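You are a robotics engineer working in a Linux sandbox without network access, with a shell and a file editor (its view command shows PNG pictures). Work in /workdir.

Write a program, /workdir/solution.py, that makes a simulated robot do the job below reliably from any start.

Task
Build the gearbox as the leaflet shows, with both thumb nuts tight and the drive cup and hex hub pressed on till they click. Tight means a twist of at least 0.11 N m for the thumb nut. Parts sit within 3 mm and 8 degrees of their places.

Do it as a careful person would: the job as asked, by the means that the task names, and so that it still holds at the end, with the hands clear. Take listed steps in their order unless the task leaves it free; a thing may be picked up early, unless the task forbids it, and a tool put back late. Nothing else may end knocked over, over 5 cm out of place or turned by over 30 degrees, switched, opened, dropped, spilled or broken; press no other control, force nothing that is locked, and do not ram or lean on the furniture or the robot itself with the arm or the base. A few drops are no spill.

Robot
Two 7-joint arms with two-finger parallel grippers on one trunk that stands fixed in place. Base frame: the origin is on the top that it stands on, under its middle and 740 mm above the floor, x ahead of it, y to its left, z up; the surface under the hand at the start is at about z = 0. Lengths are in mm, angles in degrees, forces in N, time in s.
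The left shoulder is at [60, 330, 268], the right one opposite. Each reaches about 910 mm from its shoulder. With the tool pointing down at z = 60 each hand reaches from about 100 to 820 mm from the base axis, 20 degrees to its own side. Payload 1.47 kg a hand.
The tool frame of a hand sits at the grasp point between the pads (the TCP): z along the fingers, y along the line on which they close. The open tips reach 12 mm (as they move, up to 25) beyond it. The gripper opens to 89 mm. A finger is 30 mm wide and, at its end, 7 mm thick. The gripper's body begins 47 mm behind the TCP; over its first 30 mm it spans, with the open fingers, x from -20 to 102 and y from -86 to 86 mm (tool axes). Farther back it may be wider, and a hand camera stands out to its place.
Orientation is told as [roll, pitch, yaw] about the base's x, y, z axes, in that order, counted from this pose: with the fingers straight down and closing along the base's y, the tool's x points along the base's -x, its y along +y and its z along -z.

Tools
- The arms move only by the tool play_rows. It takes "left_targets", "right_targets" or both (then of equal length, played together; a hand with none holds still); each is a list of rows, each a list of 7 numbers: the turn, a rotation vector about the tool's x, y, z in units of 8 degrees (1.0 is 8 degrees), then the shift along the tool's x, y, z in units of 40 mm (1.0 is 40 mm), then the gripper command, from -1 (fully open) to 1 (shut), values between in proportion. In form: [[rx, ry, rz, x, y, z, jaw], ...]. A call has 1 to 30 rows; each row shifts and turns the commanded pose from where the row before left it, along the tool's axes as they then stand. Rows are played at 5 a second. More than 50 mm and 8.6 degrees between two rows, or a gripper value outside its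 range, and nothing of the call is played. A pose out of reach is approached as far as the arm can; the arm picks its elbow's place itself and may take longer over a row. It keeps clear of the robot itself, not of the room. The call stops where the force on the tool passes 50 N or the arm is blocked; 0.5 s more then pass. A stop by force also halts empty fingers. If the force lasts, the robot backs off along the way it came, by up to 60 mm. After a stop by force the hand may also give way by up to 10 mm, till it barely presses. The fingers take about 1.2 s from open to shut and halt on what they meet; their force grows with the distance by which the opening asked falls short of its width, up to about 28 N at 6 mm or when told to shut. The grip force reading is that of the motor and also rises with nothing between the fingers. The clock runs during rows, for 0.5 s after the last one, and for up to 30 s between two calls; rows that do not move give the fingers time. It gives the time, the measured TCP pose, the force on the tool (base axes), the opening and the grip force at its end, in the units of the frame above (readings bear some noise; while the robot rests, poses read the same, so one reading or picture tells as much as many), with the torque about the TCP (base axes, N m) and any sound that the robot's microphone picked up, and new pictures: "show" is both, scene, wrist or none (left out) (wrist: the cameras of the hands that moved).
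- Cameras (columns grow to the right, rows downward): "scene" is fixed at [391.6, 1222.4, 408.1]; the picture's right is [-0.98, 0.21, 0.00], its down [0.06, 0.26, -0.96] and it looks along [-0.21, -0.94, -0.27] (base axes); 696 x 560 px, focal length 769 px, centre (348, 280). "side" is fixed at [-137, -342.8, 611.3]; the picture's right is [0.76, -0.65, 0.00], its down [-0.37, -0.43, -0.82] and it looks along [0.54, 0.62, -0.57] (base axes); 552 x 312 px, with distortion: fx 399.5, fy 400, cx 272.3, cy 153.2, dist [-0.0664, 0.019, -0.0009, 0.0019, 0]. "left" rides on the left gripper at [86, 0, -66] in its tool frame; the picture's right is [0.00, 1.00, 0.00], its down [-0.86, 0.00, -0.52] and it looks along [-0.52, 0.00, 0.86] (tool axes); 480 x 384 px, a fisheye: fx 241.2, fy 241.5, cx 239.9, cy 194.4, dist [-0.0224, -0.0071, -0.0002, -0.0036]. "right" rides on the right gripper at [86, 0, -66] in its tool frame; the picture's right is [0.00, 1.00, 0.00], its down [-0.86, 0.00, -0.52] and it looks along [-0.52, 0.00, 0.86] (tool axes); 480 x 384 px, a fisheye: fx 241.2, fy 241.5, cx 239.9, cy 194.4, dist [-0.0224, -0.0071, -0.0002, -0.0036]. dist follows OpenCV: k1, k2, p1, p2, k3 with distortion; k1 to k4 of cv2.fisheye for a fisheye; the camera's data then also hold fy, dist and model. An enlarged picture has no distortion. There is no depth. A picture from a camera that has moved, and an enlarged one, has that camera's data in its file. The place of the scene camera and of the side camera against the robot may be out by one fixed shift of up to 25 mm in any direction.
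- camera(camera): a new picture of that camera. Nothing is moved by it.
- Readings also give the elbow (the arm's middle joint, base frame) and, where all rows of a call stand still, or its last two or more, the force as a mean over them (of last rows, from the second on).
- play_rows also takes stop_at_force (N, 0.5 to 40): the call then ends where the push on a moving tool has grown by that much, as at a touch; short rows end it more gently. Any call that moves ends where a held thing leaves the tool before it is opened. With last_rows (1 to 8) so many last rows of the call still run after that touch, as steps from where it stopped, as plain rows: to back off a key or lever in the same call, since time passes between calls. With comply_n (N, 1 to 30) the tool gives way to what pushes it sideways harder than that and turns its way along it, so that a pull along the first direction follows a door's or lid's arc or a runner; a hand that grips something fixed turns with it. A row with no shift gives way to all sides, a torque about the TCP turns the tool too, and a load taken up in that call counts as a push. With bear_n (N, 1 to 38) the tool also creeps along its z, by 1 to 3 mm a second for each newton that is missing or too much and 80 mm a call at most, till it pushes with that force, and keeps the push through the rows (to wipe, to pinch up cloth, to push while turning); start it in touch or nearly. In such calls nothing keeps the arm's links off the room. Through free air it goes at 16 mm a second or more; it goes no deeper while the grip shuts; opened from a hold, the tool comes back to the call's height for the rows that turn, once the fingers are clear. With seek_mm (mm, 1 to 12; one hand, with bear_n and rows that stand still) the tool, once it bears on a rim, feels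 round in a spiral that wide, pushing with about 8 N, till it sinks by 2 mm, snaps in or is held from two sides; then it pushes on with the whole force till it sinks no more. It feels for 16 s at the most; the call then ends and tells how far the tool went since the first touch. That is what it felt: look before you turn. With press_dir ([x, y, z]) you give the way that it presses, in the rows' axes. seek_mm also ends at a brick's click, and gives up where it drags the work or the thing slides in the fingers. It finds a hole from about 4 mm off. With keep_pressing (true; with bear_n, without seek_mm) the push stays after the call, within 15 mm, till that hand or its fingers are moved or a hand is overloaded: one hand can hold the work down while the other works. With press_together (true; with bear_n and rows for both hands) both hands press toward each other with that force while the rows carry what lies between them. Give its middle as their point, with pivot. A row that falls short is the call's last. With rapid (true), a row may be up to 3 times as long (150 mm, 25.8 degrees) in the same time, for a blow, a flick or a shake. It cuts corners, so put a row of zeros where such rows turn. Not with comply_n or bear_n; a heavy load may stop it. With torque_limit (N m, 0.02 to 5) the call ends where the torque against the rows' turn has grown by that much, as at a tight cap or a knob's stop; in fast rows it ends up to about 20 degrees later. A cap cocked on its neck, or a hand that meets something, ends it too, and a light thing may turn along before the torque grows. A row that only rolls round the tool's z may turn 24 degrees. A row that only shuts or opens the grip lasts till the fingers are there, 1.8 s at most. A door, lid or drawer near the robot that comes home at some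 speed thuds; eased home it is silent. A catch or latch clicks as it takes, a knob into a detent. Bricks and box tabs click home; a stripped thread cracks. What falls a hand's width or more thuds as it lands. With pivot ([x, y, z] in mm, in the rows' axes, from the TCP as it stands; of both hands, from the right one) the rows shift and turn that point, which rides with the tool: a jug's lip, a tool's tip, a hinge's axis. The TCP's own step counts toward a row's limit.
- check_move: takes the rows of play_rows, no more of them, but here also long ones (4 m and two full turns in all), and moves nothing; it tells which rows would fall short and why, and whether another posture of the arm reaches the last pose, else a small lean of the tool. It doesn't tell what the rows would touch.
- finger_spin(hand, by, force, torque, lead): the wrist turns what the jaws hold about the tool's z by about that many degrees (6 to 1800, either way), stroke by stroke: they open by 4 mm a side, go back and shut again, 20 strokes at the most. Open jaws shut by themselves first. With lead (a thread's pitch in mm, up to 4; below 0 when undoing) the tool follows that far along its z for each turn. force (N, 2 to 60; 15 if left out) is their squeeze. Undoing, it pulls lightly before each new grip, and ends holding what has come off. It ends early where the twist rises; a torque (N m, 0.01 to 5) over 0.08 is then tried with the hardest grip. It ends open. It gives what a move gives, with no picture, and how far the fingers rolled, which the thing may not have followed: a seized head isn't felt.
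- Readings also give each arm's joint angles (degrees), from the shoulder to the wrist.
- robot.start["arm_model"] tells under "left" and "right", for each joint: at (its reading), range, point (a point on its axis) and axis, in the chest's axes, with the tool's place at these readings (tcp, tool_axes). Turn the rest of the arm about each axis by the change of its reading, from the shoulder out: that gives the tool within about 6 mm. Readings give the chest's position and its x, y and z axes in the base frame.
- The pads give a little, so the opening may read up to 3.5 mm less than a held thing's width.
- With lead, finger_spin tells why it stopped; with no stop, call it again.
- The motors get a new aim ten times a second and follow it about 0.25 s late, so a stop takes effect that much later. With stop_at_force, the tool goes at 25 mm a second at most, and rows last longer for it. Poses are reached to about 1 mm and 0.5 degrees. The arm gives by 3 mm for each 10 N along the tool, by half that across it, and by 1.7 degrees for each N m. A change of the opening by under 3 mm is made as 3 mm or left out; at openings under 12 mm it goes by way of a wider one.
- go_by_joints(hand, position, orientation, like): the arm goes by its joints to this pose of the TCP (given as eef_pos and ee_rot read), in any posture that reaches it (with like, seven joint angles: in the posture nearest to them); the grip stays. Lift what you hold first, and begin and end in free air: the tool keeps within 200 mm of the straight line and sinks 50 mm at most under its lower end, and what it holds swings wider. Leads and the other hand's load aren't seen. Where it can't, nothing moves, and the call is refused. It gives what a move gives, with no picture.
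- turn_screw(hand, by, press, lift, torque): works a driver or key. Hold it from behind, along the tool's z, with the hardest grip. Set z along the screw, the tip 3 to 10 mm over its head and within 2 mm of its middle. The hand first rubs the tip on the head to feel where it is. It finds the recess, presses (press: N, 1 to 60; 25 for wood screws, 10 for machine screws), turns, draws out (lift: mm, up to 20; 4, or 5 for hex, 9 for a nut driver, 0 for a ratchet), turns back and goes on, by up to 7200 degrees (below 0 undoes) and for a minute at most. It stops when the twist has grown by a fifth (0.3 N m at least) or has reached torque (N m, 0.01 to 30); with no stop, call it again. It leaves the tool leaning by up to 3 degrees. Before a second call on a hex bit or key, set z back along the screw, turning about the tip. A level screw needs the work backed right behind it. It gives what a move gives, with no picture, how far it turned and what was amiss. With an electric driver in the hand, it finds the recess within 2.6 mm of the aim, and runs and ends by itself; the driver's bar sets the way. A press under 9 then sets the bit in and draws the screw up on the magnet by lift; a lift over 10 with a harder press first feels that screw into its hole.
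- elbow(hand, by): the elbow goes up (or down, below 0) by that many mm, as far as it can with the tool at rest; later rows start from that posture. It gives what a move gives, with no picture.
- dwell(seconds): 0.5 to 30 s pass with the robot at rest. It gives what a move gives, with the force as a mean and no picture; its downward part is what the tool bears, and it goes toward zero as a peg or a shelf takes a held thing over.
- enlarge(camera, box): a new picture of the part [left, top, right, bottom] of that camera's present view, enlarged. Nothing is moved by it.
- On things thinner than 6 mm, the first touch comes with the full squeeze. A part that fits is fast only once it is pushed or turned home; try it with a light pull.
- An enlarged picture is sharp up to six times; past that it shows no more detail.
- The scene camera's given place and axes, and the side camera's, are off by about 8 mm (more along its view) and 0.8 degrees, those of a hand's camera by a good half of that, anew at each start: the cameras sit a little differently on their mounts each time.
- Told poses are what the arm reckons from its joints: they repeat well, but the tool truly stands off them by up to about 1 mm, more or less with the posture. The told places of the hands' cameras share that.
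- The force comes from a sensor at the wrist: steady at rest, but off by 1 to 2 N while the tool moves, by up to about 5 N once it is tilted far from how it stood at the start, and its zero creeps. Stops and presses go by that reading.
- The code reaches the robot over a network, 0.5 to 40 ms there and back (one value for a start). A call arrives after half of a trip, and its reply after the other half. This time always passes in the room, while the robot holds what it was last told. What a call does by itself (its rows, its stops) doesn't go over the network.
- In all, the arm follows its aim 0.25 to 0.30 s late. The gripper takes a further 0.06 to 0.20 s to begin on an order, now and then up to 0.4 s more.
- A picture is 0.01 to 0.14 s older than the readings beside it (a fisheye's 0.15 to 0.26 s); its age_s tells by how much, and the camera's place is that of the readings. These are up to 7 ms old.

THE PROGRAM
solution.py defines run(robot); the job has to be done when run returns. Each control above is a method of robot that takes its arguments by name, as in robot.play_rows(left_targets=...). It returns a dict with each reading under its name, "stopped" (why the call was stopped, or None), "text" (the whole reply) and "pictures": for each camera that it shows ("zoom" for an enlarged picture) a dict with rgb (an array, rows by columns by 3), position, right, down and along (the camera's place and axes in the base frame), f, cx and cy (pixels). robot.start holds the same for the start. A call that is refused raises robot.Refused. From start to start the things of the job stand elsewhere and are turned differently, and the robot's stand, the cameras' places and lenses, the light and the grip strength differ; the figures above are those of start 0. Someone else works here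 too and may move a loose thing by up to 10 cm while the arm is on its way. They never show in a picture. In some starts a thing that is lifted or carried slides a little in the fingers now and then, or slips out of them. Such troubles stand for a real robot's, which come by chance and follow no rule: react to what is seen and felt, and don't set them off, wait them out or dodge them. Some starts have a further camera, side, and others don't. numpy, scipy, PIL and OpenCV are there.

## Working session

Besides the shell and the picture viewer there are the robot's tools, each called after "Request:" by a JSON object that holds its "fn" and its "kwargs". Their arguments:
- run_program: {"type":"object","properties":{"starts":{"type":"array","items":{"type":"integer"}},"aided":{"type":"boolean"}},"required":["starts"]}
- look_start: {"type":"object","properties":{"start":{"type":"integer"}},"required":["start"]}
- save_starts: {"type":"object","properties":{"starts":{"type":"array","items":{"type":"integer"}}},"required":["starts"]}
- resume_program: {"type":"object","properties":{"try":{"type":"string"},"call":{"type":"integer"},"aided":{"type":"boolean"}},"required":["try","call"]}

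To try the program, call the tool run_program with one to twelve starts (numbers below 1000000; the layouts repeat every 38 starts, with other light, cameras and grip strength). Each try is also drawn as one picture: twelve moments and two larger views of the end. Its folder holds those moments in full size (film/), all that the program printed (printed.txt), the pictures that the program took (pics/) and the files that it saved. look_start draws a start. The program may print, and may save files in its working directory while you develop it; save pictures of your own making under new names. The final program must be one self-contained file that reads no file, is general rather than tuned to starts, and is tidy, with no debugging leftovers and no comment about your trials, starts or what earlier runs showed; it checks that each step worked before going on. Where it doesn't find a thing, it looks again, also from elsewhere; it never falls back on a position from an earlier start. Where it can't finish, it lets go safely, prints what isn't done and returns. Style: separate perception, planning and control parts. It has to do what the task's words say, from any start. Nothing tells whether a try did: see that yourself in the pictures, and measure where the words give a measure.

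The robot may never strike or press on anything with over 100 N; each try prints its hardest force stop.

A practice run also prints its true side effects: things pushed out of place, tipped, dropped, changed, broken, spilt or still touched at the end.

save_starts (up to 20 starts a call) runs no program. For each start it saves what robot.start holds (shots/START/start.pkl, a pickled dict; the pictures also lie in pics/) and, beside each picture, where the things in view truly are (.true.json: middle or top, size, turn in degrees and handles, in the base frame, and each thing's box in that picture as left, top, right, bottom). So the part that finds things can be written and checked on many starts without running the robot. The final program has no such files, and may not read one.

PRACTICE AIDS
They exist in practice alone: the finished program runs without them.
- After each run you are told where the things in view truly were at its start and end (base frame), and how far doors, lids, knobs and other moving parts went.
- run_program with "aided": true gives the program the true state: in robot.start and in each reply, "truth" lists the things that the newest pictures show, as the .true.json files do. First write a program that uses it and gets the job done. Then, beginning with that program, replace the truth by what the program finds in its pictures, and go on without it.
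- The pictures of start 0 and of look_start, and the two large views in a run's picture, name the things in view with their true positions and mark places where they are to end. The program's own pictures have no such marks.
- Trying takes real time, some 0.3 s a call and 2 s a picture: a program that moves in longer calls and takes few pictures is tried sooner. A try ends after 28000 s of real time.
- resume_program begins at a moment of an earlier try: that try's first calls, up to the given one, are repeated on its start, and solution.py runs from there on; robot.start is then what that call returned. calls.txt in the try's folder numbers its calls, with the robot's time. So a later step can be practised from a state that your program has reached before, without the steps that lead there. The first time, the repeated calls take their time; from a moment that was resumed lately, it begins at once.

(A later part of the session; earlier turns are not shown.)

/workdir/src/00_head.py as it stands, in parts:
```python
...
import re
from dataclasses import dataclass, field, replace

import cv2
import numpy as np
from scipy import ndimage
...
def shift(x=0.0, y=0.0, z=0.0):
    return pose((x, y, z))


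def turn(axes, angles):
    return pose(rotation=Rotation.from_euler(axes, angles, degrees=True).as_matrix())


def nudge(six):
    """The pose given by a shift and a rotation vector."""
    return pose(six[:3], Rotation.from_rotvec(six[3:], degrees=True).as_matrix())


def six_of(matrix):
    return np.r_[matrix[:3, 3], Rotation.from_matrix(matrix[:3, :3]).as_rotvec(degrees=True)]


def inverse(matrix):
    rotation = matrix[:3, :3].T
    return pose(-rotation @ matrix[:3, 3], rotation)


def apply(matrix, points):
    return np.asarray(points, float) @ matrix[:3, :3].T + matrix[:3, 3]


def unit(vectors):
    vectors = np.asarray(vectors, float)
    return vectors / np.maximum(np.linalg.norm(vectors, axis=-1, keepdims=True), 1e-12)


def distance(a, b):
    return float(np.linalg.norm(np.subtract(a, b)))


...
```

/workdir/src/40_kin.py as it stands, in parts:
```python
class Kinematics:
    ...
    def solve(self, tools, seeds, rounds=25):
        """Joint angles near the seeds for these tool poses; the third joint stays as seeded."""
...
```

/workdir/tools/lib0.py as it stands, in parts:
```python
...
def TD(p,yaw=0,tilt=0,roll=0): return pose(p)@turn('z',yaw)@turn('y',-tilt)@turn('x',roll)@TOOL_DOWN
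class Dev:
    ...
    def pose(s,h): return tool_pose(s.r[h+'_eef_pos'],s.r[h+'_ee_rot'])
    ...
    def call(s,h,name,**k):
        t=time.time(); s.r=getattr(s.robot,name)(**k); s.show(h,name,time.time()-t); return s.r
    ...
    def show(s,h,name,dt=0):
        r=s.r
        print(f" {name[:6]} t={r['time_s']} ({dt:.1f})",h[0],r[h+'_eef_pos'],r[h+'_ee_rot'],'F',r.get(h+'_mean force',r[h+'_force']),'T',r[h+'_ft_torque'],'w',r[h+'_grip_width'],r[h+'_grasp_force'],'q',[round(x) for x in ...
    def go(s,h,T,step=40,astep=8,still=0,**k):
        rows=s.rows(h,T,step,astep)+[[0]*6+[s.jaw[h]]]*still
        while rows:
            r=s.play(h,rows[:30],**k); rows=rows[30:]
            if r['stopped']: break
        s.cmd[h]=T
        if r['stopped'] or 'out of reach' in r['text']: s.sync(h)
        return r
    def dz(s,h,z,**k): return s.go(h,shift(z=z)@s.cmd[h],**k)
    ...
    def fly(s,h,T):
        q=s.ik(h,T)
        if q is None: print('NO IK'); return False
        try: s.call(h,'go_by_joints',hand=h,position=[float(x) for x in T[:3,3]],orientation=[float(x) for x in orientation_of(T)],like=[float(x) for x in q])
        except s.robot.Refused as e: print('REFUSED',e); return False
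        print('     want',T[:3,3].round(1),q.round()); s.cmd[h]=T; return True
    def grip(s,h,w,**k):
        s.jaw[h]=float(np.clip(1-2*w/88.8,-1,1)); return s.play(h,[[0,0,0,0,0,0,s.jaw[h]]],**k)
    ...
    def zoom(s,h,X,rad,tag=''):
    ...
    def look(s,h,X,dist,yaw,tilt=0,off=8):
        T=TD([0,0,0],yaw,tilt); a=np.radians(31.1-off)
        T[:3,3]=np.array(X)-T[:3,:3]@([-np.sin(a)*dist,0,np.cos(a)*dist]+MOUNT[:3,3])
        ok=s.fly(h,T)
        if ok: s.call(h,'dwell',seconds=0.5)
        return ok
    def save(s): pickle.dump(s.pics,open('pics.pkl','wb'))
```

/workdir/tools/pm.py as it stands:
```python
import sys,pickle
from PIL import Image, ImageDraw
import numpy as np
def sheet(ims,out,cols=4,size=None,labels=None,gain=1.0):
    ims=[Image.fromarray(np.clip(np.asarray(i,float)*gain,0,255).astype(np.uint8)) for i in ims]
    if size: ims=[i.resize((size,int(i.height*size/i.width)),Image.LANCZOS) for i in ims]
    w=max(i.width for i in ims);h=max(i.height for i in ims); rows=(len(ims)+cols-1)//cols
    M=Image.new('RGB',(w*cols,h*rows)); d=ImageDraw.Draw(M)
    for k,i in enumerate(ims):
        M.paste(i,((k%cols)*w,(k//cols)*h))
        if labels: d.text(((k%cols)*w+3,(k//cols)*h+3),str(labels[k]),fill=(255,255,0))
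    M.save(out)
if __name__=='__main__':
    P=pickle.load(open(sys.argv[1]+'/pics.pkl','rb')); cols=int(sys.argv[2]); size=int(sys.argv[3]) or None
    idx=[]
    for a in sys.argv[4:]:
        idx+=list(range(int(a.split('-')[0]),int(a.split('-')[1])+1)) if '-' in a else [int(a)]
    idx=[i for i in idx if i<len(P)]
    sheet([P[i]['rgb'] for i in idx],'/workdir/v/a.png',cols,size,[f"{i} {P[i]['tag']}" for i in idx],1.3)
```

View /workdir/v/a.png

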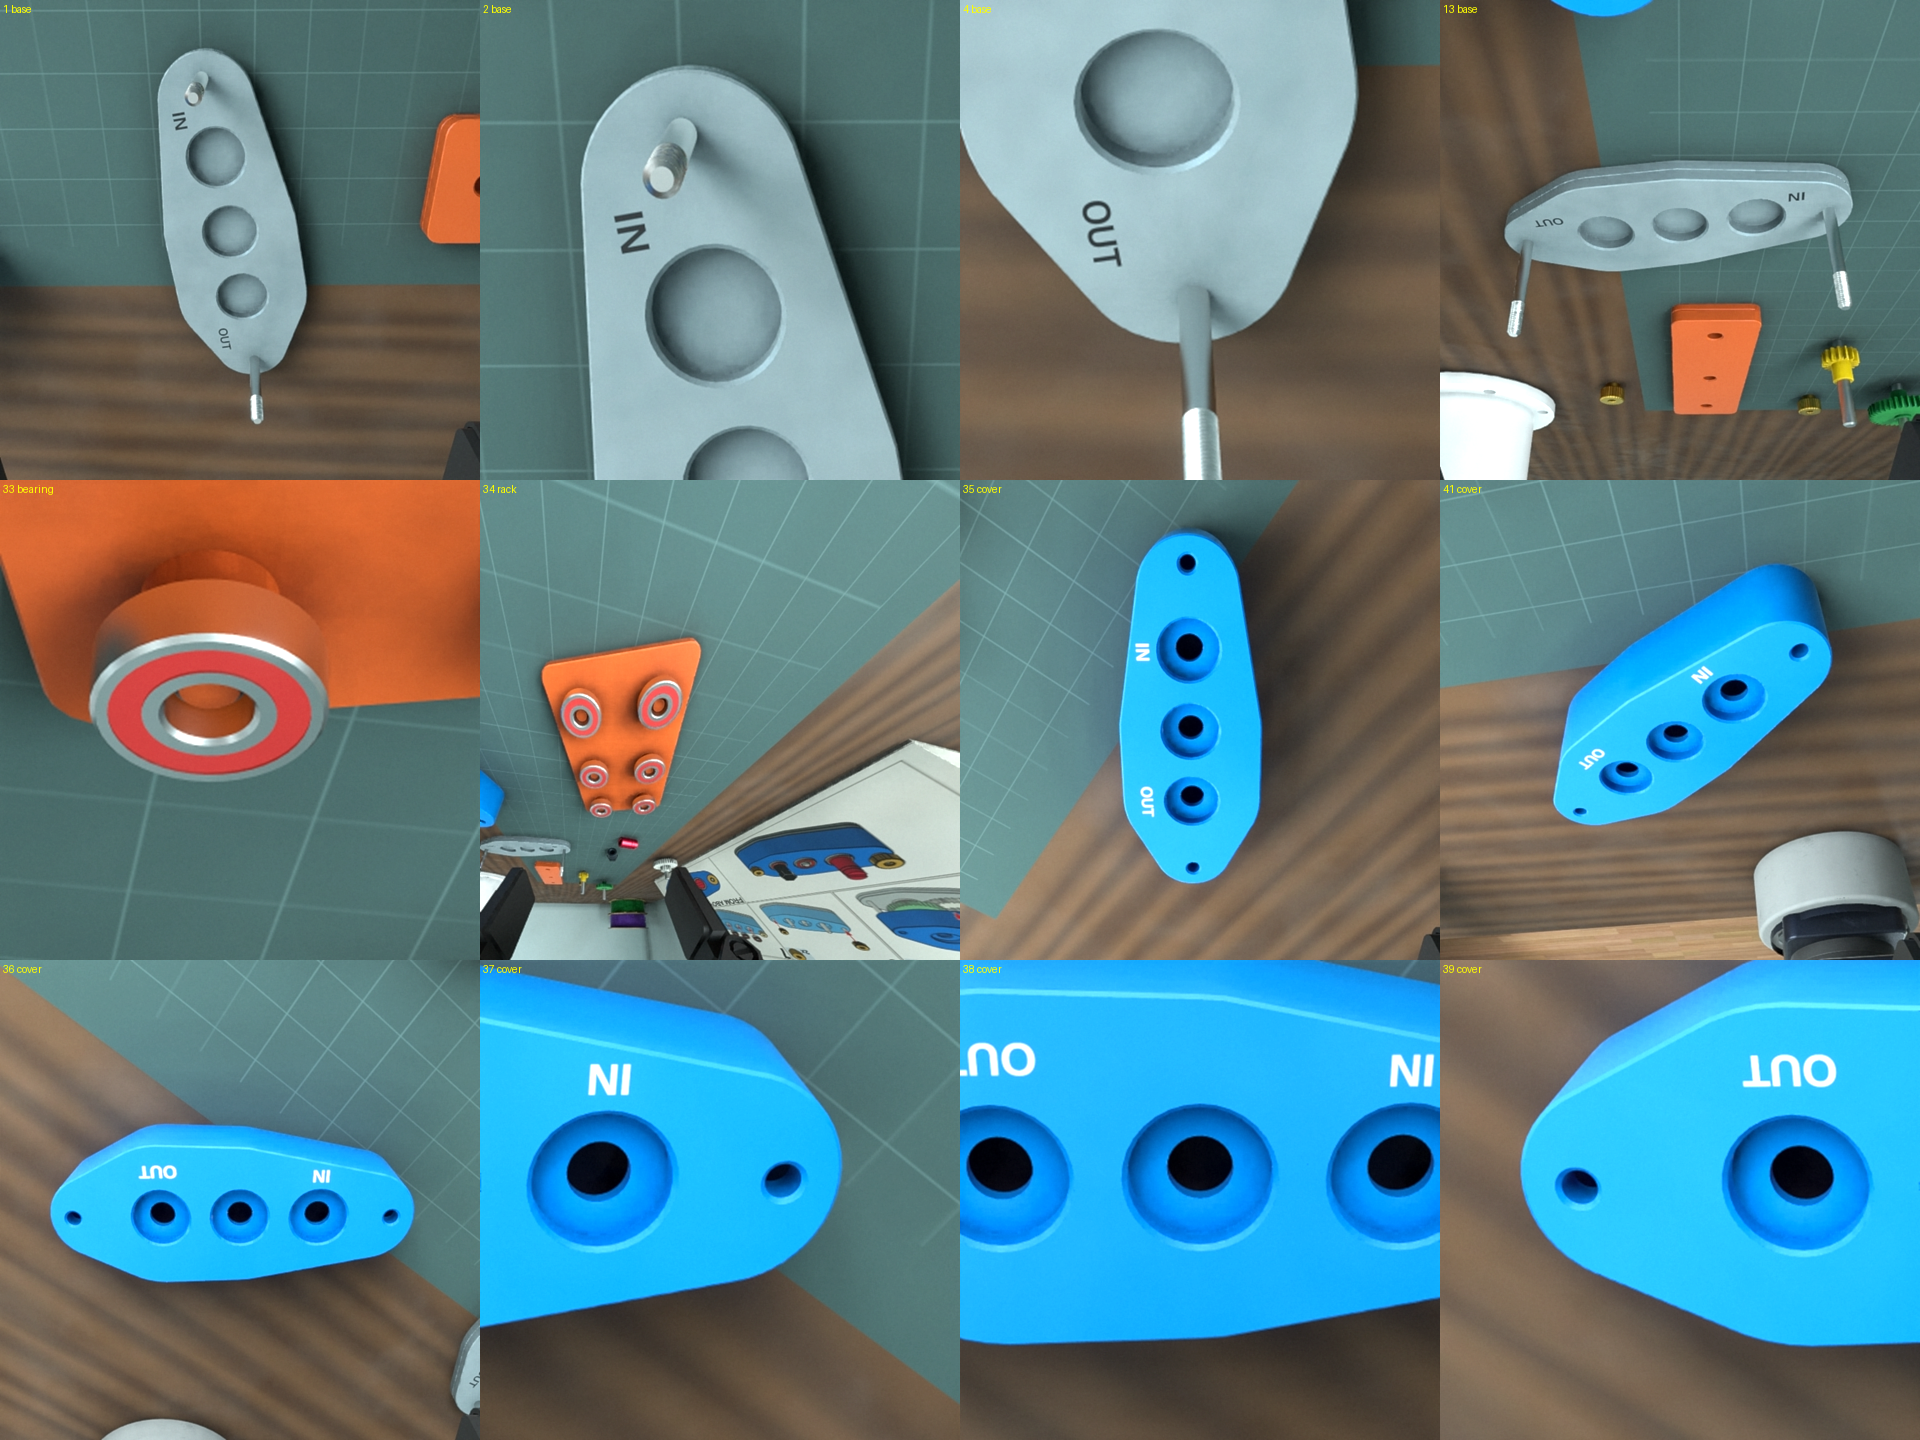

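```bash
cd /workdir; cat > src/10_solids.py <<'E'
# ======================================================================================
# The kit's shapes
# ======================================================================================

class Column:
    """An upright solid, round or with any outline, with bevels at its foot and its top.

    As a hole, its bevels flare outward.
    """

    def __init__(self, section, foot, top, bevels=(0.0, 0.0), at=(0.0, 0.0), drawn=True):
        self.foot, self.top, self.bevels, self.drawn = foot, top, bevels, drawn
        self.at = np.array(at, float)
        self.radius = float(section) if np.isscalar(section) else None
        if self.radius is None:
            self.corners = np.array(section, float)
            self.reach = np.abs(self.corners).max(axis=0) + 2
            self.table = self._inset_table()

    def _inset_table(self, cell=0.125):
        grid = np.zeros((2 * self.reach[::-1] / cell).astype(int) + 1, np.uint8)
        corners = np.round((self.corners + self.reach) / cell * 16).astype(np.int32)
        cv2.fillPoly(grid, [corners], 1, shift=4)
        inside = cv2.distanceTransform(grid, cv2.DIST_L2, 5)
        outside = cv2.distanceTransform(1 - grid, cv2.DIST_L2, 5)
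        return (inside - outside - grid) * cell, cell

    def inset(self, xy):
        """How far these points lie inside the section."""
        xy = xy - self.at
        if self.radius is not None:
            return self.radius - np.hypot(xy[..., 0], xy[..., 1])
        table, cell = self.table
        index = np.round((np.clip(xy, -self.reach, self.reach - cell) + self.reach) / cell)
        return table[index[..., 1].astype(int), index[..., 0].astype(int)]

    def depth(self, points, hole=False):
        """How far these points lie inside the column."""
        inset = self.inset(points[..., :2])
        above, below = points[..., 2] - self.foot, self.top - points[..., 2]
        ends = []
        for bevel, within in zip(self.bevels, (above, below)):
            if hole and bevel:
                inset = np.maximum(inset, (inset + bevel - within) * 0.7)
                within = within + 1.0
            elif bevel:
                within = np.minimum(within, (inset + within - bevel) * 0.7)
            ends.append(within)
        return np.minimum(inset, np.minimum(*ends))

    def rim(self, height, inward=0.0, spacing=0.8):
        """Points round the section at this height, with their tangents."""
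        if self.radius is not None:
            count = max(24, int(2 * np.pi * self.radius / spacing))
            angles = np.arange(count) * 2 * np.pi / count
            outward = np.c_[np.cos(angles), np.sin(angles)]
            xy = outward * self.radius
        else:
            sides = np.roll(self.corners, -1, axis=0) - self.corners
            counts = np.maximum(1, np.linalg.norm(sides, axis=1) / (1.5 * spacing)).astype(int)
            side = np.repeat(np.arange(len(sides)), counts)
            share = np.concatenate([(np.arange(n) + 0.5) / n for n in counts])
            xy = self.corners[side] + sides[side] * share[:, None]
            outward = unit(sides[side, ::-1] * (1, -1))
        xy = xy + self.at - inward * outward
        return np.c_[xy, np.full(len(xy), height), -outward[:, 1], outward[:, 0], 0 * xy[:, 0]]

    def edges(self, hole=False):
        rims = []
        for end, bevel, way in zip((self.foot, self.top), self.bevels, (1, -1)):
            rims.append(self.rim(end, -bevel if hole else bevel))
            if bevel >= 0.7:
                rims.append(self.rim(end + way * bevel))
        return np.vstack(rims)

    def contours(self, eye):
        """Points on the two lines along which a round wall turns away from the eye."""
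        toward = eye[:2] - self.at
        if self.radius is None or np.hypot(*toward) < 1.05 * self.radius:
            return np.empty((0, 6))
        spread = np.arccos(self.radius / np.hypot(*toward))
        steep = np.hypot(*toward) / distance(eye, np.r_[self.at, self.top])
        heights = np.arange(self.foot + self.bevels[0] + 0.4, self.top - self.bevels[1],
                            0.7 / max(steep, 0.3))
        angles = np.arctan2(toward[1], toward[0]) + np.array([-spread, spread])
        return np.array([[*(self.at + self.radius * np.array([np.cos(a), np.sin(a)])), z, 0, 0, 1]
                         for a in angles for z in heights]).reshape(-1, 6)


class Shape:
    """A part as columns less holes, in its own frame, with z up as it is built in."""

    def __init__(self, name, solids, holes=(), marks=()):
        self.name, self.solids, self.holes = name, solids, holes
        self.edges = np.vstack([solid.edges() for solid in solids if solid.drawn]
                               + [hole.edges(hole=True) for hole in holes if hole.drawn]
                               + list(marks))
        self.hull = np.vstack([solid.rim(z, spacing=3.0)[:, :3] for solid in solids
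                               for z in (solid.foot, solid.top)])
        low, high = self.hull.min(axis=0), self.hull.max(axis=0)
        self.middle, self.height = (low + high) / 2, high[2]
        self.size = float(np.linalg.norm(self.hull - self.middle, axis=1).max())

    def depth(self, points):
        """How far these points lie inside the part; negative outside."""
        depth = np.max([solid.depth(points) for solid in self.solids], axis=0)
        for hole in self.holes:
            depth = np.minimum(depth, -hole.depth(points, hole=True))
        return depth

    def hides(self, points, eye, margin=-0.08):
        """Which of these points the part hides from the eye."""
        way = unit(eye - points)
        closest = np.sum((self.middle - points) * way, axis=1)
        passes = np.linalg.norm(points + way * np.maximum(closest, 0)[:, None] - self.middle,
                                axis=1) < self.size + 1
        hidden = np.zeros(len(points), bool)
        steps = np.r_[0.35, 0.7, 1.2, 2, 3, np.arange(4.5, min(2 * self.size, 75), 2.0)]
        first = np.maximum(closest[passes] - self.size, 0)
        samples = points[passes, None] + way[passes, None] * (first[:, None] + steps)[..., None]
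        hidden[passes] = (self.depth(samples) > -margin).any(axis=1)
        return hidden

    def seen_edges(self, eye):
        """The edge points, with tangents, that show from the eye."""
        edges = np.vstack([self.edges]
                          + [solid.contours(eye) for solid in self.solids if solid.drawn])
        return edges[~self.hides(edges[:, :3], eye)]


def ring(radius, height):
    return Column(radius, height, height).rim(height)


def hull_of(circles):
    """The outline drawn tight round circles (x, radius) on the x axis."""
    angles = np.radians(np.arange(0, 360, 7.5))
    points = np.vstack([np.c_[x + r * np.cos(angles), r * np.sin(angles)] for x, r in circles])
    return cv2.convexHull(points.astype(np.float32))[:, 0]


def polygon(sides, radius):
    angles = np.arange(sides) * 2 * np.pi / sides
    return radius * np.c_[np.cos(angles), np.sin(angles)]


def toothed(teeth, module=1.2):
    """A gear's outline, with one tooth on the x axis."""
    pitch = teeth * module / 2
    flank = [(pitch - 1.25 * module, 0.92), (pitch, 0.72), (pitch + module, 0.3)]
    tooth = [(r, -w) for r, w in flank] + [(r, w) for r, w in flank[::-1]]
    polar = np.array([(r, 2 * np.pi * k / teeth + w * module / r)
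                      for k in range(teeth) for r, w in tooth])
    return polar[:, :1] * np.c_[np.cos(polar[:, 1]), np.sin(polar[:, 1])]


E
cat > src/20_view.py <<'E'
# ======================================================================================
# Perception: pictures, and fitting a shape to their edges
# ======================================================================================

class View:
    """A picture together with its camera."""

    def __init__(self, picture, correction=np.eye(4)):
        axes = np.column_stack([picture[key] for key in ("right", "down", "along")])
        self.told = pose(picture["position"], Rotation.from_matrix(axes).as_matrix())
        self.pose = self.told @ correction
        self.rgb = np.asarray(picture["rgb"], np.float32)
        self.smooth = cv2.GaussianBlur(self.rgb, (0, 0), 0.8)
        self.height, self.width = self.rgb.shape[:2]
        self.focal = np.array([picture["f"], picture.get("fy", picture["f"])], float)
        self.centre = np.array([picture["cx"], picture["cy"]], float) - 0.5
        self.model, self.dist = picture.get("model"), picture.get("dist")
        grain = np.linalg.norm(self.smooth[::4, 2::4] - self.smooth[::4, :-2:4], axis=2)
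        self.grain = max(0.4, float(np.median(grain)) / 2)

    @property
    def eye(self):
        return self.pose[:3, 3]

    def pixels(self, local):
        """Where points given in the camera's frame show."""
        if self.model == "fisheye":
            off = np.maximum(np.hypot(local[..., 0], local[..., 1]), 1e-9)
            angle = np.minimum(np.arctan2(off, local[..., 2]), 1.45)
            bent = angle * (1 + sum(k * angle ** (2 * i + 2) for i, k in enumerate(self.dist)))
            flat = local[..., :2] * (bent / off)[..., None]
        else:
            flat = local[..., :2] / np.maximum(local[..., 2:], 1e-3)
        return flat * self.focal + self.centre

    def project(self, points):
        return self.pixels(apply(inverse(self.pose), points))

    def inside(self, pixels, border=2):
        return np.all((pixels >= border)
                      & (pixels < np.array([self.width, self.height]) - 1 - border), axis=-1)

    def scale_at(self, point):
        """Pixels for each mm at this point."""
        return self.focal[0] / distance(point, self.eye)

    def sample(self, pixels):
        pixels = np.asarray(pixels, np.float32)
        return cv2.remap(self.smooth, pixels[..., 0], pixels[..., 1], cv2.INTER_LINEAR,
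                         borderMode=cv2.BORDER_REPLICATE)


def drawn_edges(view, shape, local, blockers=()):
    """The edge points of a shape at this pose in the camera's frame that show in the view.

    Gives the points, their pixels and the edges' normals in the picture.
    """
    edges = shape.seen_edges(inverse(local)[:3, 3])
    points = apply(local, edges[:, :3])
    pixels = view.pixels(points)
    along = view.pixels(points + 0.1 * edges[:, 3:] @ local[:3, :3].T) - pixels
    keep = view.inside(pixels, 4)
    for other, where in blockers:
        to_other = inverse(where) @ view.pose
        keep[keep] = ~other.hides(apply(to_other, points[keep]), to_other[:3, 3], margin=0.4)
    return edges[keep, :3], pixels[keep], unit(along[keep, ::-1] * (1, -1))


def nearest_edges(view, pixels, normals, reach):
    """For each pixel, the offset along its normal to a picture edge, and that edge's worth."""
    steps = np.arange(-np.ceil(2 * reach) - 2, np.ceil(2 * reach) + 2.5, 1.0)
    line = pixels[:, None] + normals[:, None] * steps[:, None]
    side = 1.5 * normals[:, None, ::-1] * (1, -1)
    before, after = view.sample(line - side), view.sample(line + side)
    colours = (before + view.sample(line) + after) / 3
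    slope = np.linalg.norm(colours[:, 2:] - colours[:, :-2], axis=2) / 2
    askew = np.linalg.norm(after - before, axis=2)[:, 2:-2] / 3
    left, middle, right = slope[:, :-2], slope[:, 1:-1], slope[:, 2:]
    peak = (middle >= left) & (middle > right) & (askew < 0.7 * middle)
    worth = peak * middle ** 2 / (middle ** 2 + (2.5 * view.grain) ** 2)
    rank = worth * middle ** 0.35 * np.exp(-0.5 * (steps[2:-2] / reach) ** 2)
    best = np.arange(len(pixels)), rank.argmax(axis=1)
    bend = np.minimum(left[best] - 2 * middle[best] + right[best], -1e-6)
    offset = steps[2:-2][best[1]] + np.clip(0.5 * (left[best] - right[best]) / bend, -0.5, 0.5)
    return offset, worth[best]


@dataclass
class Fit:
    """A fitted pose, the share of its edges that the pictures bear out, and their number."""
    pose: np.ndarray
    score: float
    count: int


def fit_shape(shape, views, guess, spread, reaches=(1.0, 0.5, 0.25, 0.15), frame=None,
              blockers=()):
    """Moves a guessed pose till the shape's edges lie on those of the pictures.

    spread tells how far the guess may be off, in three shifts and three turns of frame
    (if left out: the base frame's axes, at the shape's middle).
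    """
    frame = pose(apply(guess, shape.middle)) if frame is None else frame
    rest, spread = inverse(frame) @ guess, np.asarray(spread, float)
    cameras = [inverse(view.pose) @ frame for view in views]
    change, score, count = np.zeros(6), 0.0, 0
    for reach in reaches:
        matches = []
        for view, camera in zip(views, cameras):
            points, pixels, normals = drawn_edges(view, shape, camera @ nudge(change) @ rest,
                                                  blockers)
            if len(points) >= 12:
                width = max(1.2, reach * view.scale_at(frame[:3, 3]))
                offset, worth = nearest_edges(view, pixels, normals, width)
                aims = np.sum(pixels * normals, axis=1) + offset
                matches.append((view, camera, apply(rest, points), normals, aims, worth, width))
        if not matches:
            return Fit(guess, 0.0, 0)

        def misses(six):
            moved = nudge(six)
            return np.concatenate([
                np.sum(view.pixels(apply(camera @ moved, points)) * normals, axis=1) - aims
                for view, camera, points, normals, aims, _, _ in matches])

        worth = np.concatenate([match[5] for match in matches])
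        width = np.concatenate([np.full(len(match[5]), match[6]) for match in matches])
        miss = misses(change)
        slopes = np.column_stack([(misses(change + 0.01 * e) - miss) / 0.01 for e in np.eye(6)])
        start = change
        for _ in range(5):
            now = miss + slopes @ (change - start)
            weight = worth / (1 + (now / (0.6 * width)) ** 2) ** 2 / (2.5 * width) ** 2
            normal = slopes.T @ (slopes * weight[:, None]) + np.diag(spread ** -2)
            change = change - np.linalg.solve(
                normal, slopes.T @ (weight * now) + change / spread ** 2)
        score = float(np.mean(worth * np.exp(-0.5 * (misses(change) / (0.8 * width)) ** 2)))
        count = len(worth)
    return Fit(frame @ nudge(change) @ rest, score, count)


E
cat > tools/vis.py <<'E'
import sys,pickle,glob,types,os
import numpy as np, cv2
sys.path.insert(0,'/workdir/tools')
from pm import sheet
def load(upto='99'):
    src=''.join(open(f).read() for f in sorted(glob.glob('/workdir/src/*.py')) if os.path.basename(f)[:2]<=upto)
    open('/tmp/sol_mod.py','w').write(src)
    m=types.ModuleType('sol'); sys.modules['sol']=m
    exec(compile(src,'/tmp/sol_mod.py','exec'),m.__dict__); return m
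def overlay(S,view,items,zoom=1,blockers=(),gain=1.3):
    im=np.clip(view.rgb*gain,0,255).astype(np.uint8)
    if zoom!=1: im=cv2.resize(im,None,fx=zoom,fy=zoom,interpolation=cv2.INTER_CUBIC)
    for shape,P in items:
        pts,px,n=S.drawn_edges(view,shape,S.inverse(view.pose)@P,blockers)
        for p in (px+.5)*zoom-.5: cv2.circle(im,tuple(int(round(x*16)) for x in p),10,(255,0,255),-1,cv2.LINE_AA,4)
    return im
def ortho(S,view,P,z,xr,yr,res=8,grid=5):
    X,Y=np.meshgrid(np.arange(*xr,1/res),np.arange(yr[1],yr[0],-1/res))
    im=np.clip(view.sample(view.project(S.apply(P,np.dstack([X,Y,0*X+z]))))*1.3,0,255).astype(np.uint8)
    for x in range(int(np.ceil(xr[0]/grid))*grid,int(xr[1]),grid):
        for y in range(int(np.ceil(yr[0]/grid))*grid,int(yr[1]),grid):
            cv2.circle(im,(int((x-xr[0])*res),int((yr[1]-y)*res)),2 if x%(2*grid)==0 and y%(2*grid)==0 else 1,(255,255,0) if x and y else (255,0,0),-1)
    return im
E
cat > /tmp/t.py <<'E'
import sys; sys.path.insert(0,'/workdir/tools')
from vis import *
S=load()
P=pickle.load(open('/workdir/runs/007_start9/pics.pkl','rb'))
B=S.pose([222,-91,0])@S.turn('z',-171); C=S.pose([176,76,0])@S.turn('z',126)
sheet([ortho(S,S.View(P[5]),B,9,(-80,80),(-35,35)),ortho(S,S.View(P[36]),C,33,(-80,80),(-35,35))],'/workdir/v/a.png',1)
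E
python3 /tmp/t.py
```

```text
(no output)
```

View /workdir/v/a.png

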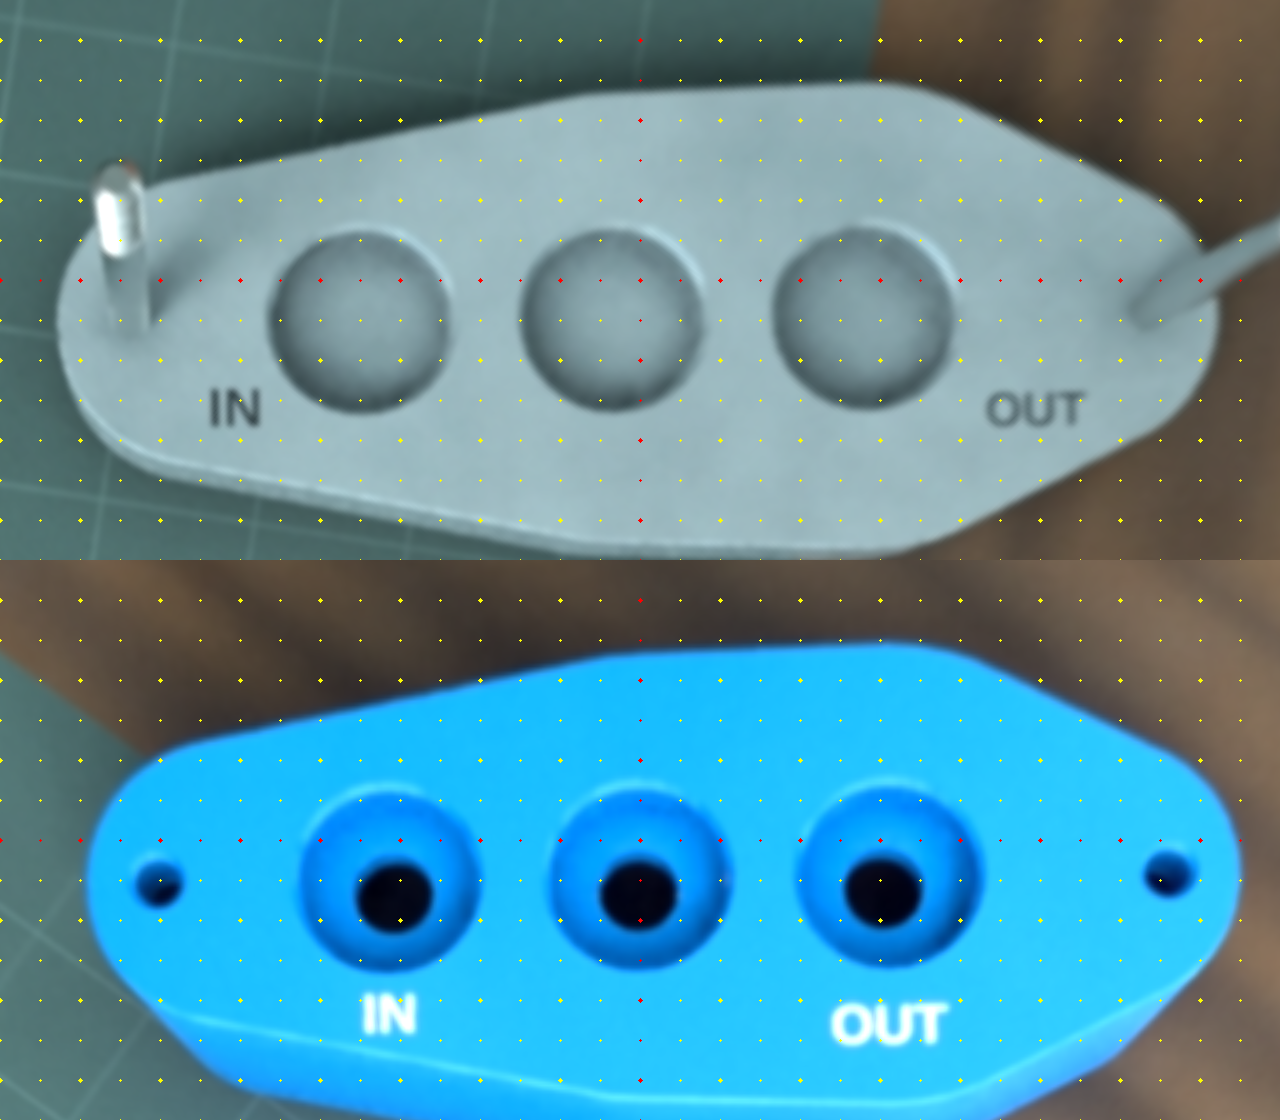

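```bash
cd /workdir; python3 - <<'E'
s=open('src/10_solids.py').read()
s=s.replace("""            self.table = self._inset_table()

    def _inset_table(self, cell=0.125):
""","""
    @cached_property
    def table(self, cell=0.125):
""")
open('src/10_solids.py','w').write(s)
s=open('src/00_head.py').read()
s=s.replace("import cv2\n","import cv2\n").replace("from dataclasses import dataclass, field, replace\n","from dataclasses import dataclass, field, replace\nfrom functools import cached_property\n")
open('src/00_head.py','w').write(s)
E
cat > tools/dimfit.py <<'E'
import sys; sys.path.insert(0,'/workdir/tools')
from vis import *
from scipy.spatial import cKDTree
S=load('20'); C=S.Column
def alledges(shape,eye): return np.vstack([shape.edges]+[s.contours(eye) for s in shape.solids if s.drawn])
def dimfit(objs,dims,free,mount,reaches,kin=(0.4,0.08),fitmount=True,sig=1.0):
    """objs: list of dict(make,pose,spread,pics). mount: six."""
    dims=dict(dims); d0=dict(dims)
    for o in objs:
        o.setdefault('err',np.zeros((len(o['pics']),6))); o.setdefault('ch',np.zeros(6)); o['views']=o.get('views') or [S.View(p) for p in o['pics']]
    nv=sum(len(o['pics']) for o in objs); nd=len(free); N=nd+6+6*len(objs)+6*nv
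    for reach in reaches:
        rows=[];res=[];W=[];iv=0; x=np.r_[[dims[k]-d0[k] for k in free],mount,np.concatenate([o['ch'] for o in objs]),np.concatenate([o['err'].ravel() for o in objs])]
        sp=np.r_[[sig]*nd,[10]*3+[2]*3 if fitmount else [1e-4]*6,np.concatenate([o['spread'] for o in objs]),np.tile([kin[0]]*3+[kin[1]]*3,nv)]
        if not fitmount: x[nd:nd+6]=0
        for io,o in enumerate(objs):
            sh=o['make'](dims); pert=[o['make']({**dims,k:dims[k]+0.02}) for k in free]; o['scores']=[]
            for j,v in enumerate(o['views']):
                def L(m,ch,e):
                    F=S.pose(o['pose'][:3,3]); return S.inverse(v.told@S.nudge(m))@F@S.nudge(e)@S.nudge(ch)@S.inverse(F)@o['pose']
                loc=L(mount,o['ch'],o['err'][j]); pts,px,n=S.drawn_edges(v,sh,loc); wd=max(1.2,reach*v.focal[0]/loc[2,3])
                off,worth=S.nearest_edges(v,px,n,wd); J=np.zeros((len(pts),N))
                f=lambda loc,p=pts:np.sum((v.pixels(S.apply(loc,p))-px)*n,1)
                eye=S.inverse(loc)[:3,3]; E0=alledges(sh,eye); T0=E0[cKDTree(E0[:,:3]).query(pts)[1],3:]
                for k,ps in enumerate(pert):
                    E=alledges(ps,eye)
                    if E.shape==E0.shape and np.allclose(E,E0): continue
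                    i=cKDTree(E).query(np.c_[pts,T0])[1]; q=E[i,:3]; t=E[i,3:]; q=q+t*np.sum((pts-q)*t,1)[:,None]
                    J[:,k]=np.clip(f(loc,q)/0.02,-2*wd/reach-20,2*wd/reach+20)
                for k,e in enumerate(np.eye(6)*.01):
                    J[:,nd+k]=f(L(mount+e,o['ch'],o['err'][j]))/.01; J[:,nd+6+6*io+k]=f(L(mount,o['ch']+e,o['err'][j]))/.01; J[:,nd+6+6*len(objs)+6*iv+k]=f(L(mount,o['ch'],o['err'][j]+e))/.01
                iv+=1; rows.append(J); res.append(-off); W.append(np.c_[worth,0*worth+wd]); o['scores'].append(round(float(np.mean(worth*np.exp(-.5*(off/.8/wd)**2))),2))
        J=np.vstack(rows); r=np.concatenate(res); W=np.vstack(W); dx=np.zeros(N)
        for _ in range(5):
            now=r+J@dx; w=W[:,0]/(1+(now/.6/W[:,1])**2)**2/(1.5*W[:,1])**2
            dx-=np.linalg.solve(J.T@(J*w[:,None])+np.diag(sp**-2.),J.T@(w*now)+(x+dx)/sp**2)
        for k,name in enumerate(free): dims[name]+=dx[k]
        mount=mount+dx[nd:nd+6]; iv=0
        for io,o in enumerate(objs):
            o['ch']=o['ch']+dx[nd+6+6*io:nd+12+6*io]; n=len(o['pics']); b=nd+6+6*len(objs)+6*iv; o['err']=o['err']+dx[b:b+6*n].reshape(n,6); iv+=n
    for o in objs:
        F=S.pose(o['pose'][:3,3]); o['poses']=[F@S.nudge(e)@S.nudge(o['ch'])@S.inverse(F)@o['pose'] for e in o['err']]
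        for v in o['views']: v.pose=v.told@S.nudge(mount)
    return dims,mount
def show(objs,dims,sel,zoom=1,cols=3):
    sheet([overlay(S,objs[i]['views'][j],[(objs[i]['make'](dims),objs[i]['poses'][j])],zoom) for i,j in sel],'/workdir/v/a.png',cols)
def outline(d): return S.hull_of([(d['x0'],d['r0']),(d['x1'],d['r1']),(d['x2'],d['r2']),(d['x3'],d['r3'])])
def base(d):
    return S.Shape('base',[C(outline(d),0,d['bt'],(0,d['bb']))]+[C(d['sr'],d['bt'],d['st'],(0,d['sb']),(x,0)) for x in (d['sa'],d['sc'])],[C(d['pr'],d['pz'],d['bt'],(0,d['pb']),(x,0)) for x in (-d['pa'],0,d['pc'])])
def cover(d):
    return S.Shape('cover',[C(outline(d),0,d['ct'],(0,d['cb']))],[C(d['cpr'],d['cpz'],d['ct'],(0,d['cpb']),(x,0)) for x in (-d['pa'],0,d['pc'])]+[C(d['chr'],d['chz'],d['cpz']+1,(0,0),(x,0)) for x in (-d['pa'],0,d['pc'])]+[C(d['csr'],0,d['ct'],(0,d['csb']),(x,0)) for x in (d['sa'],d['sc'])]+[C(25,-1,d['chz']+.01,at=(x,0),drawn=False) for x in (0,31)]+[C(14,-1,d['chz']+.01,at=(-31,0),drawn=False)])
E
cat > /tmp/t.py <<'E'
import sys; sys.path.insert(0,'/workdir/tools')
from dimfit import *
np.set_printoptions(precision=2,suppress=True,linewidth=160)
P=pickle.load(open('/workdir/runs/007_start9/pics.pkl','rb'))
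D=dict(x0=-50.7,r0=18,x1=0,r1=28,x2=31.2,r2=29.2,x3=60,r3=15.5,bt=9,bb=.5,sr=2.5,st=54,sb=.9,sa=-59.8,sc=66.4,pr=11.1,pz=4,pb=.8,pa=31.2,pc=31.2,ct=33,cb=.5,cpr=11.1,cpz=28,cpb=.8,chr=5,chz=25,csr=2.8,csb=.8)
B=S.pose([222,-91,0])@S.turn('z',-171)@S.shift(-3.4); Cv=S.pose([176,76,0])@S.turn('z',126)@S.shift(-3.4)
objs=[dict(make=base,pose=B,spread=[3,3,.01,.01,.01,1],pics=P[0:14]),dict(make=cover,pose=Cv,spread=[3,3,.01,.01,.01,1],pics=P[35:42])]
m=np.array([0,0,0,0,0,0.])
# coarse mount from a simple search
best=None
vs=[S.View(p) for p in (P[36],P[35],P[40])]; sh=cover(D)
for v in vs:
    f=S.fit_shape(sh,[v],Cv,[8,8,.1,.1,.1,2],(5,4,3,2,1,.5)); print(f.score,S.six_of(S.inverse(Cv)@f.pose),v.pose[:3,:3].T@(f.pose-Cv)[:3,3])
m=np.r_[-np.mean([v.pose[:3,:3].T@(S.fit_shape(sh,[v],Cv,[8,8,.1,.1,.1,2],(5,4,3,2,1,.5)).pose-Cv)[:3,3] for v in vs],0),0,0,0]
D,m=dimfit(objs,D,[],m,(3,2,1.5,1,.7))
print(m)
D,m=dimfit(objs,D,[k for k in D if k not in('bb','cb')],m,(.7,.5,.4,.3,.25,.2,.15,.15,.15))
print({k:round(float(v),2) for k,v in D.items()}); print(m)
for o in objs: print(o['ch'],o['scores']); print(o['err'])
pickle.dump((D,m),open('/tmp/d1.pkl','wb'))
show(objs,D,[(0,2),(0,4),(0,13),(1,2),(1,4),(1,6)],1.3)
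E
time python3 /tmp/t.py
```

```text
0.6181355993419538 [ 3.11 -4.36  0.02 -0.01  0.    0.48] [-3.09 -3.73 -2.28]
0.5554287798179746 [-4.13 -3.42  0.01  0.   -0.01  0.38] [-3.42 -3.52 -2.17]
0.5745305065146106 [4.67 2.72 0.02 0.   0.01 0.5 ] [-2.69 -4.   -2.44]
[ 2.44  2.31  4.54 -0.18  0.1   0.19]
{'x0': -50.95, 'r0': 18.11, 'x1': 0.15, 'r1': 28.15, 'x2': 31.34, 'r2': 29.17, 'x3': 58.4, 'r3': 16.98, 'bt': 9.35, 'bb': 0.5, 'sr': 2.42, 'st': 53.24, 'sb': 0.95, 'sa': -60.01, 'sc': 66.12, 'pr': 11.16, 'pz': 4.27, 'pb': 0.82, 'pa': 31.24, 'pc': 31.27, 'ct': 32.51, 'cb': 0.5, 'cpr': 11.49, 'cpz': 26.58, 'cpb': 0.5, 'chr': 5.1, 'chz': 24.7, 'csr': 2.8, 'csb': 0.84}
[ 2.92  1.57  3.46 -0.41 -0.04  0.38]
[-0.24 -0.33  0.    0.   -0.    0.18] [0.66, 0.64, 0.74, 0.78, 0.76, 0.64, 0.67, 0.81, 0.83, 0.75, 0.59, 0.62, 0.72, 0.74]
[[-0.03  0.16  0.36  0.03  0.02 -0.01]
 [-0.1   0.    0.33 -0.01  0.02  0.01]
 [-0.05  0.1   0.14  0.    0.01 -0.  ]
 [-0.03  0.12  0.35  0.    0.02 -0.01]
 [-0.06  0.19  0.27  0.02  0.01 -0.  ]
 [ 0.1  -0.18  0.07 -0.01 -0.01 -0.02]
 [ 0.08 -0.11  0.09 -0.02 -0.01  0.01]
 [ 0.04 -0.06  0.01  0.01 -0.   -0.03]
 [ 0.03 -0.12 -0.18 -0.01 -0.02 -0.03]
 [ 0.06 -0.1  -0.08  0.01  0.    0.02]
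 [-0.43 -0.09 -0.01 -0.02  0.    0.05]
 [ 0.01  0.16 -0.15 -0.01 -0.01 -0.02]
 [ 0.29 -0.16  0.06  0.03  0.02  0.06]
 [ 0.07  0.07 -0.1   0.01 -0.05 -0.02]]
[ 0.06  0.19 -0.    0.   -0.    0.19] [0.64, 0.72, 0.81, 0.8, 0.78, 0.66, 0.75]
[[ 0.06  0.11 -0.02  0.   -0.01 -0.03]
 [-0.07 -0.12 -0.26  0.03 -0.05 -0.01]
 [-0.03 -0.   -0.25  0.01  0.01  0.  ]
 [-0.04  0.03 -0.34  0.   -0.01 -0.01]
 [-0.08 -0.02 -0.42 -0.02 -0.01  0.01]
 [ 0.04  0.25 -0.1   0.    0.    0.02]
 [ 0.12 -0.23  0.01  0.03 -0.05  0.01]]
real	0m13.037s
user	0m15.328s
sys	0m0.455s
```

View /workdir/v/a.png

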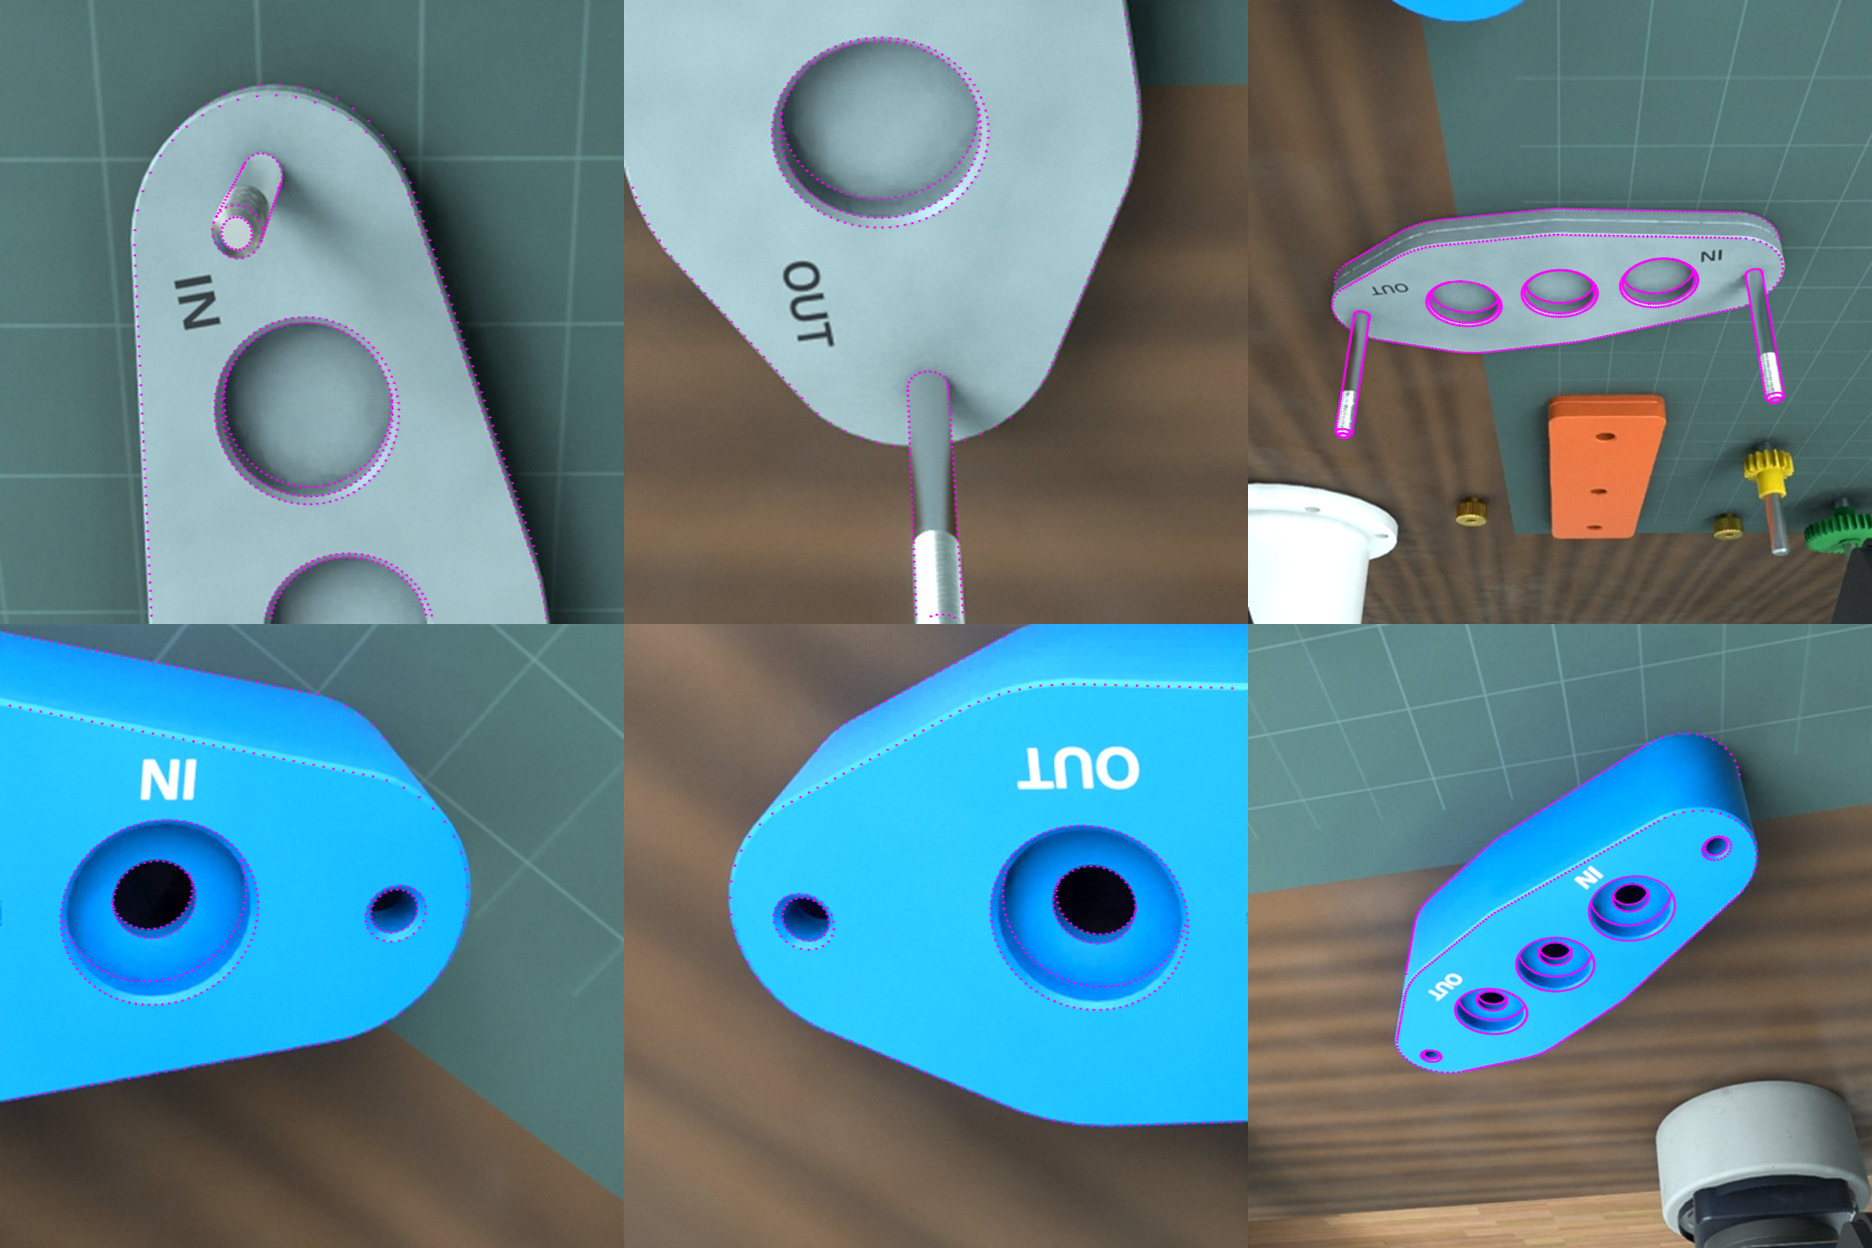

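```bash
cd /workdir; cat > /tmp/main.py <<'E'
def run(robot):
    d=Dev(robot); h='right'
    X=np.array([340,-40,230.])
    d.fly(h,TD([330,-260,250],180))
    d.look('left',X,210,-90,67)
    for name,xy,tip,w,yaw,off in (('input',(325,-223),41,8,180,38),('output',(389,-299),41,8,180,38),('cluster',(478,-115),31,8,90,32),('nut',(328,-327),5,18,180,25),('cover',(176+2,76-3),15,58,126,25)):
        tz=tip+(24.7 if w<30 else 21.2)
        if name=='cover':
            xy=np.array([176,76])+12*np.array([np.cos(np.radians(126)),np.sin(np.radians(126))])
            d.fly(h,TD([260,-100,200],yaw))
        d.grip(h,w+20)
        d.fly(h,TD([*xy,130],yaw)); d.go(h,TD([*xy,tz],yaw),step=20,still=2)
        d.zoom(h,[*xy,tip],25,name+' pre')
        d.grip(h,0); d.call(h,'dwell',seconds=1)
        d.dz(h,100,step=25,still=2)
        d.zoom(h,apply(d.pose(h),[0,0,off]),30 if w<30 else 80,name+' held')
        if name=='cover': d.fly(h,TD([260,-100,200],yaw))
        d.fly(h,TD(X+[0,0,off],180)); d.call(h,'dwell',seconds=1)
        d.zoom('left',X,36 if w<30 else 80,name+' side')
        if name in('input','nut'): d.zoom('left',X+[0,0,60],70,'hand side')
        if name=='input':
            d.fly(h,TD(X+[0,0,off],90)); d.call(h,'dwell',seconds=1); d.zoom('left',X+[0,0,60],70,'hand side');  d.zoom('left',X+[0,0,20],30,'hand side')
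        if name in ('nut','cover','output'):
            T=TD(X,180,0,60); T=T@shift(z=-off)
            if T[1,2]<0: T=TD(X,180,0,-60)@shift(z=-off)
            d.fly(h,T); d.call(h,'dwell',seconds=1); d.zoom('left',X,30 if w<30 else 80,name+' under')
            if name=='cover':
                for k in(-45,45): d.zoom('left',X+[k,0,0],40,name+' under')
        if name=='cover': break
        d.fly(h,TD([*xy,130],yaw)); d.go(h,TD([*xy,tz+3],yaw),step=20); d.go(h,TD([*xy,tz-3],yaw),step=1,stop_at_force=3)
        d.grip(h,w+20); d.dz(h,80)
    d.save()
E
cat src/00_head.py src/40_kin.py tools/lib0.py /tmp/main.py > solution.py
```

```text
(no output)
```

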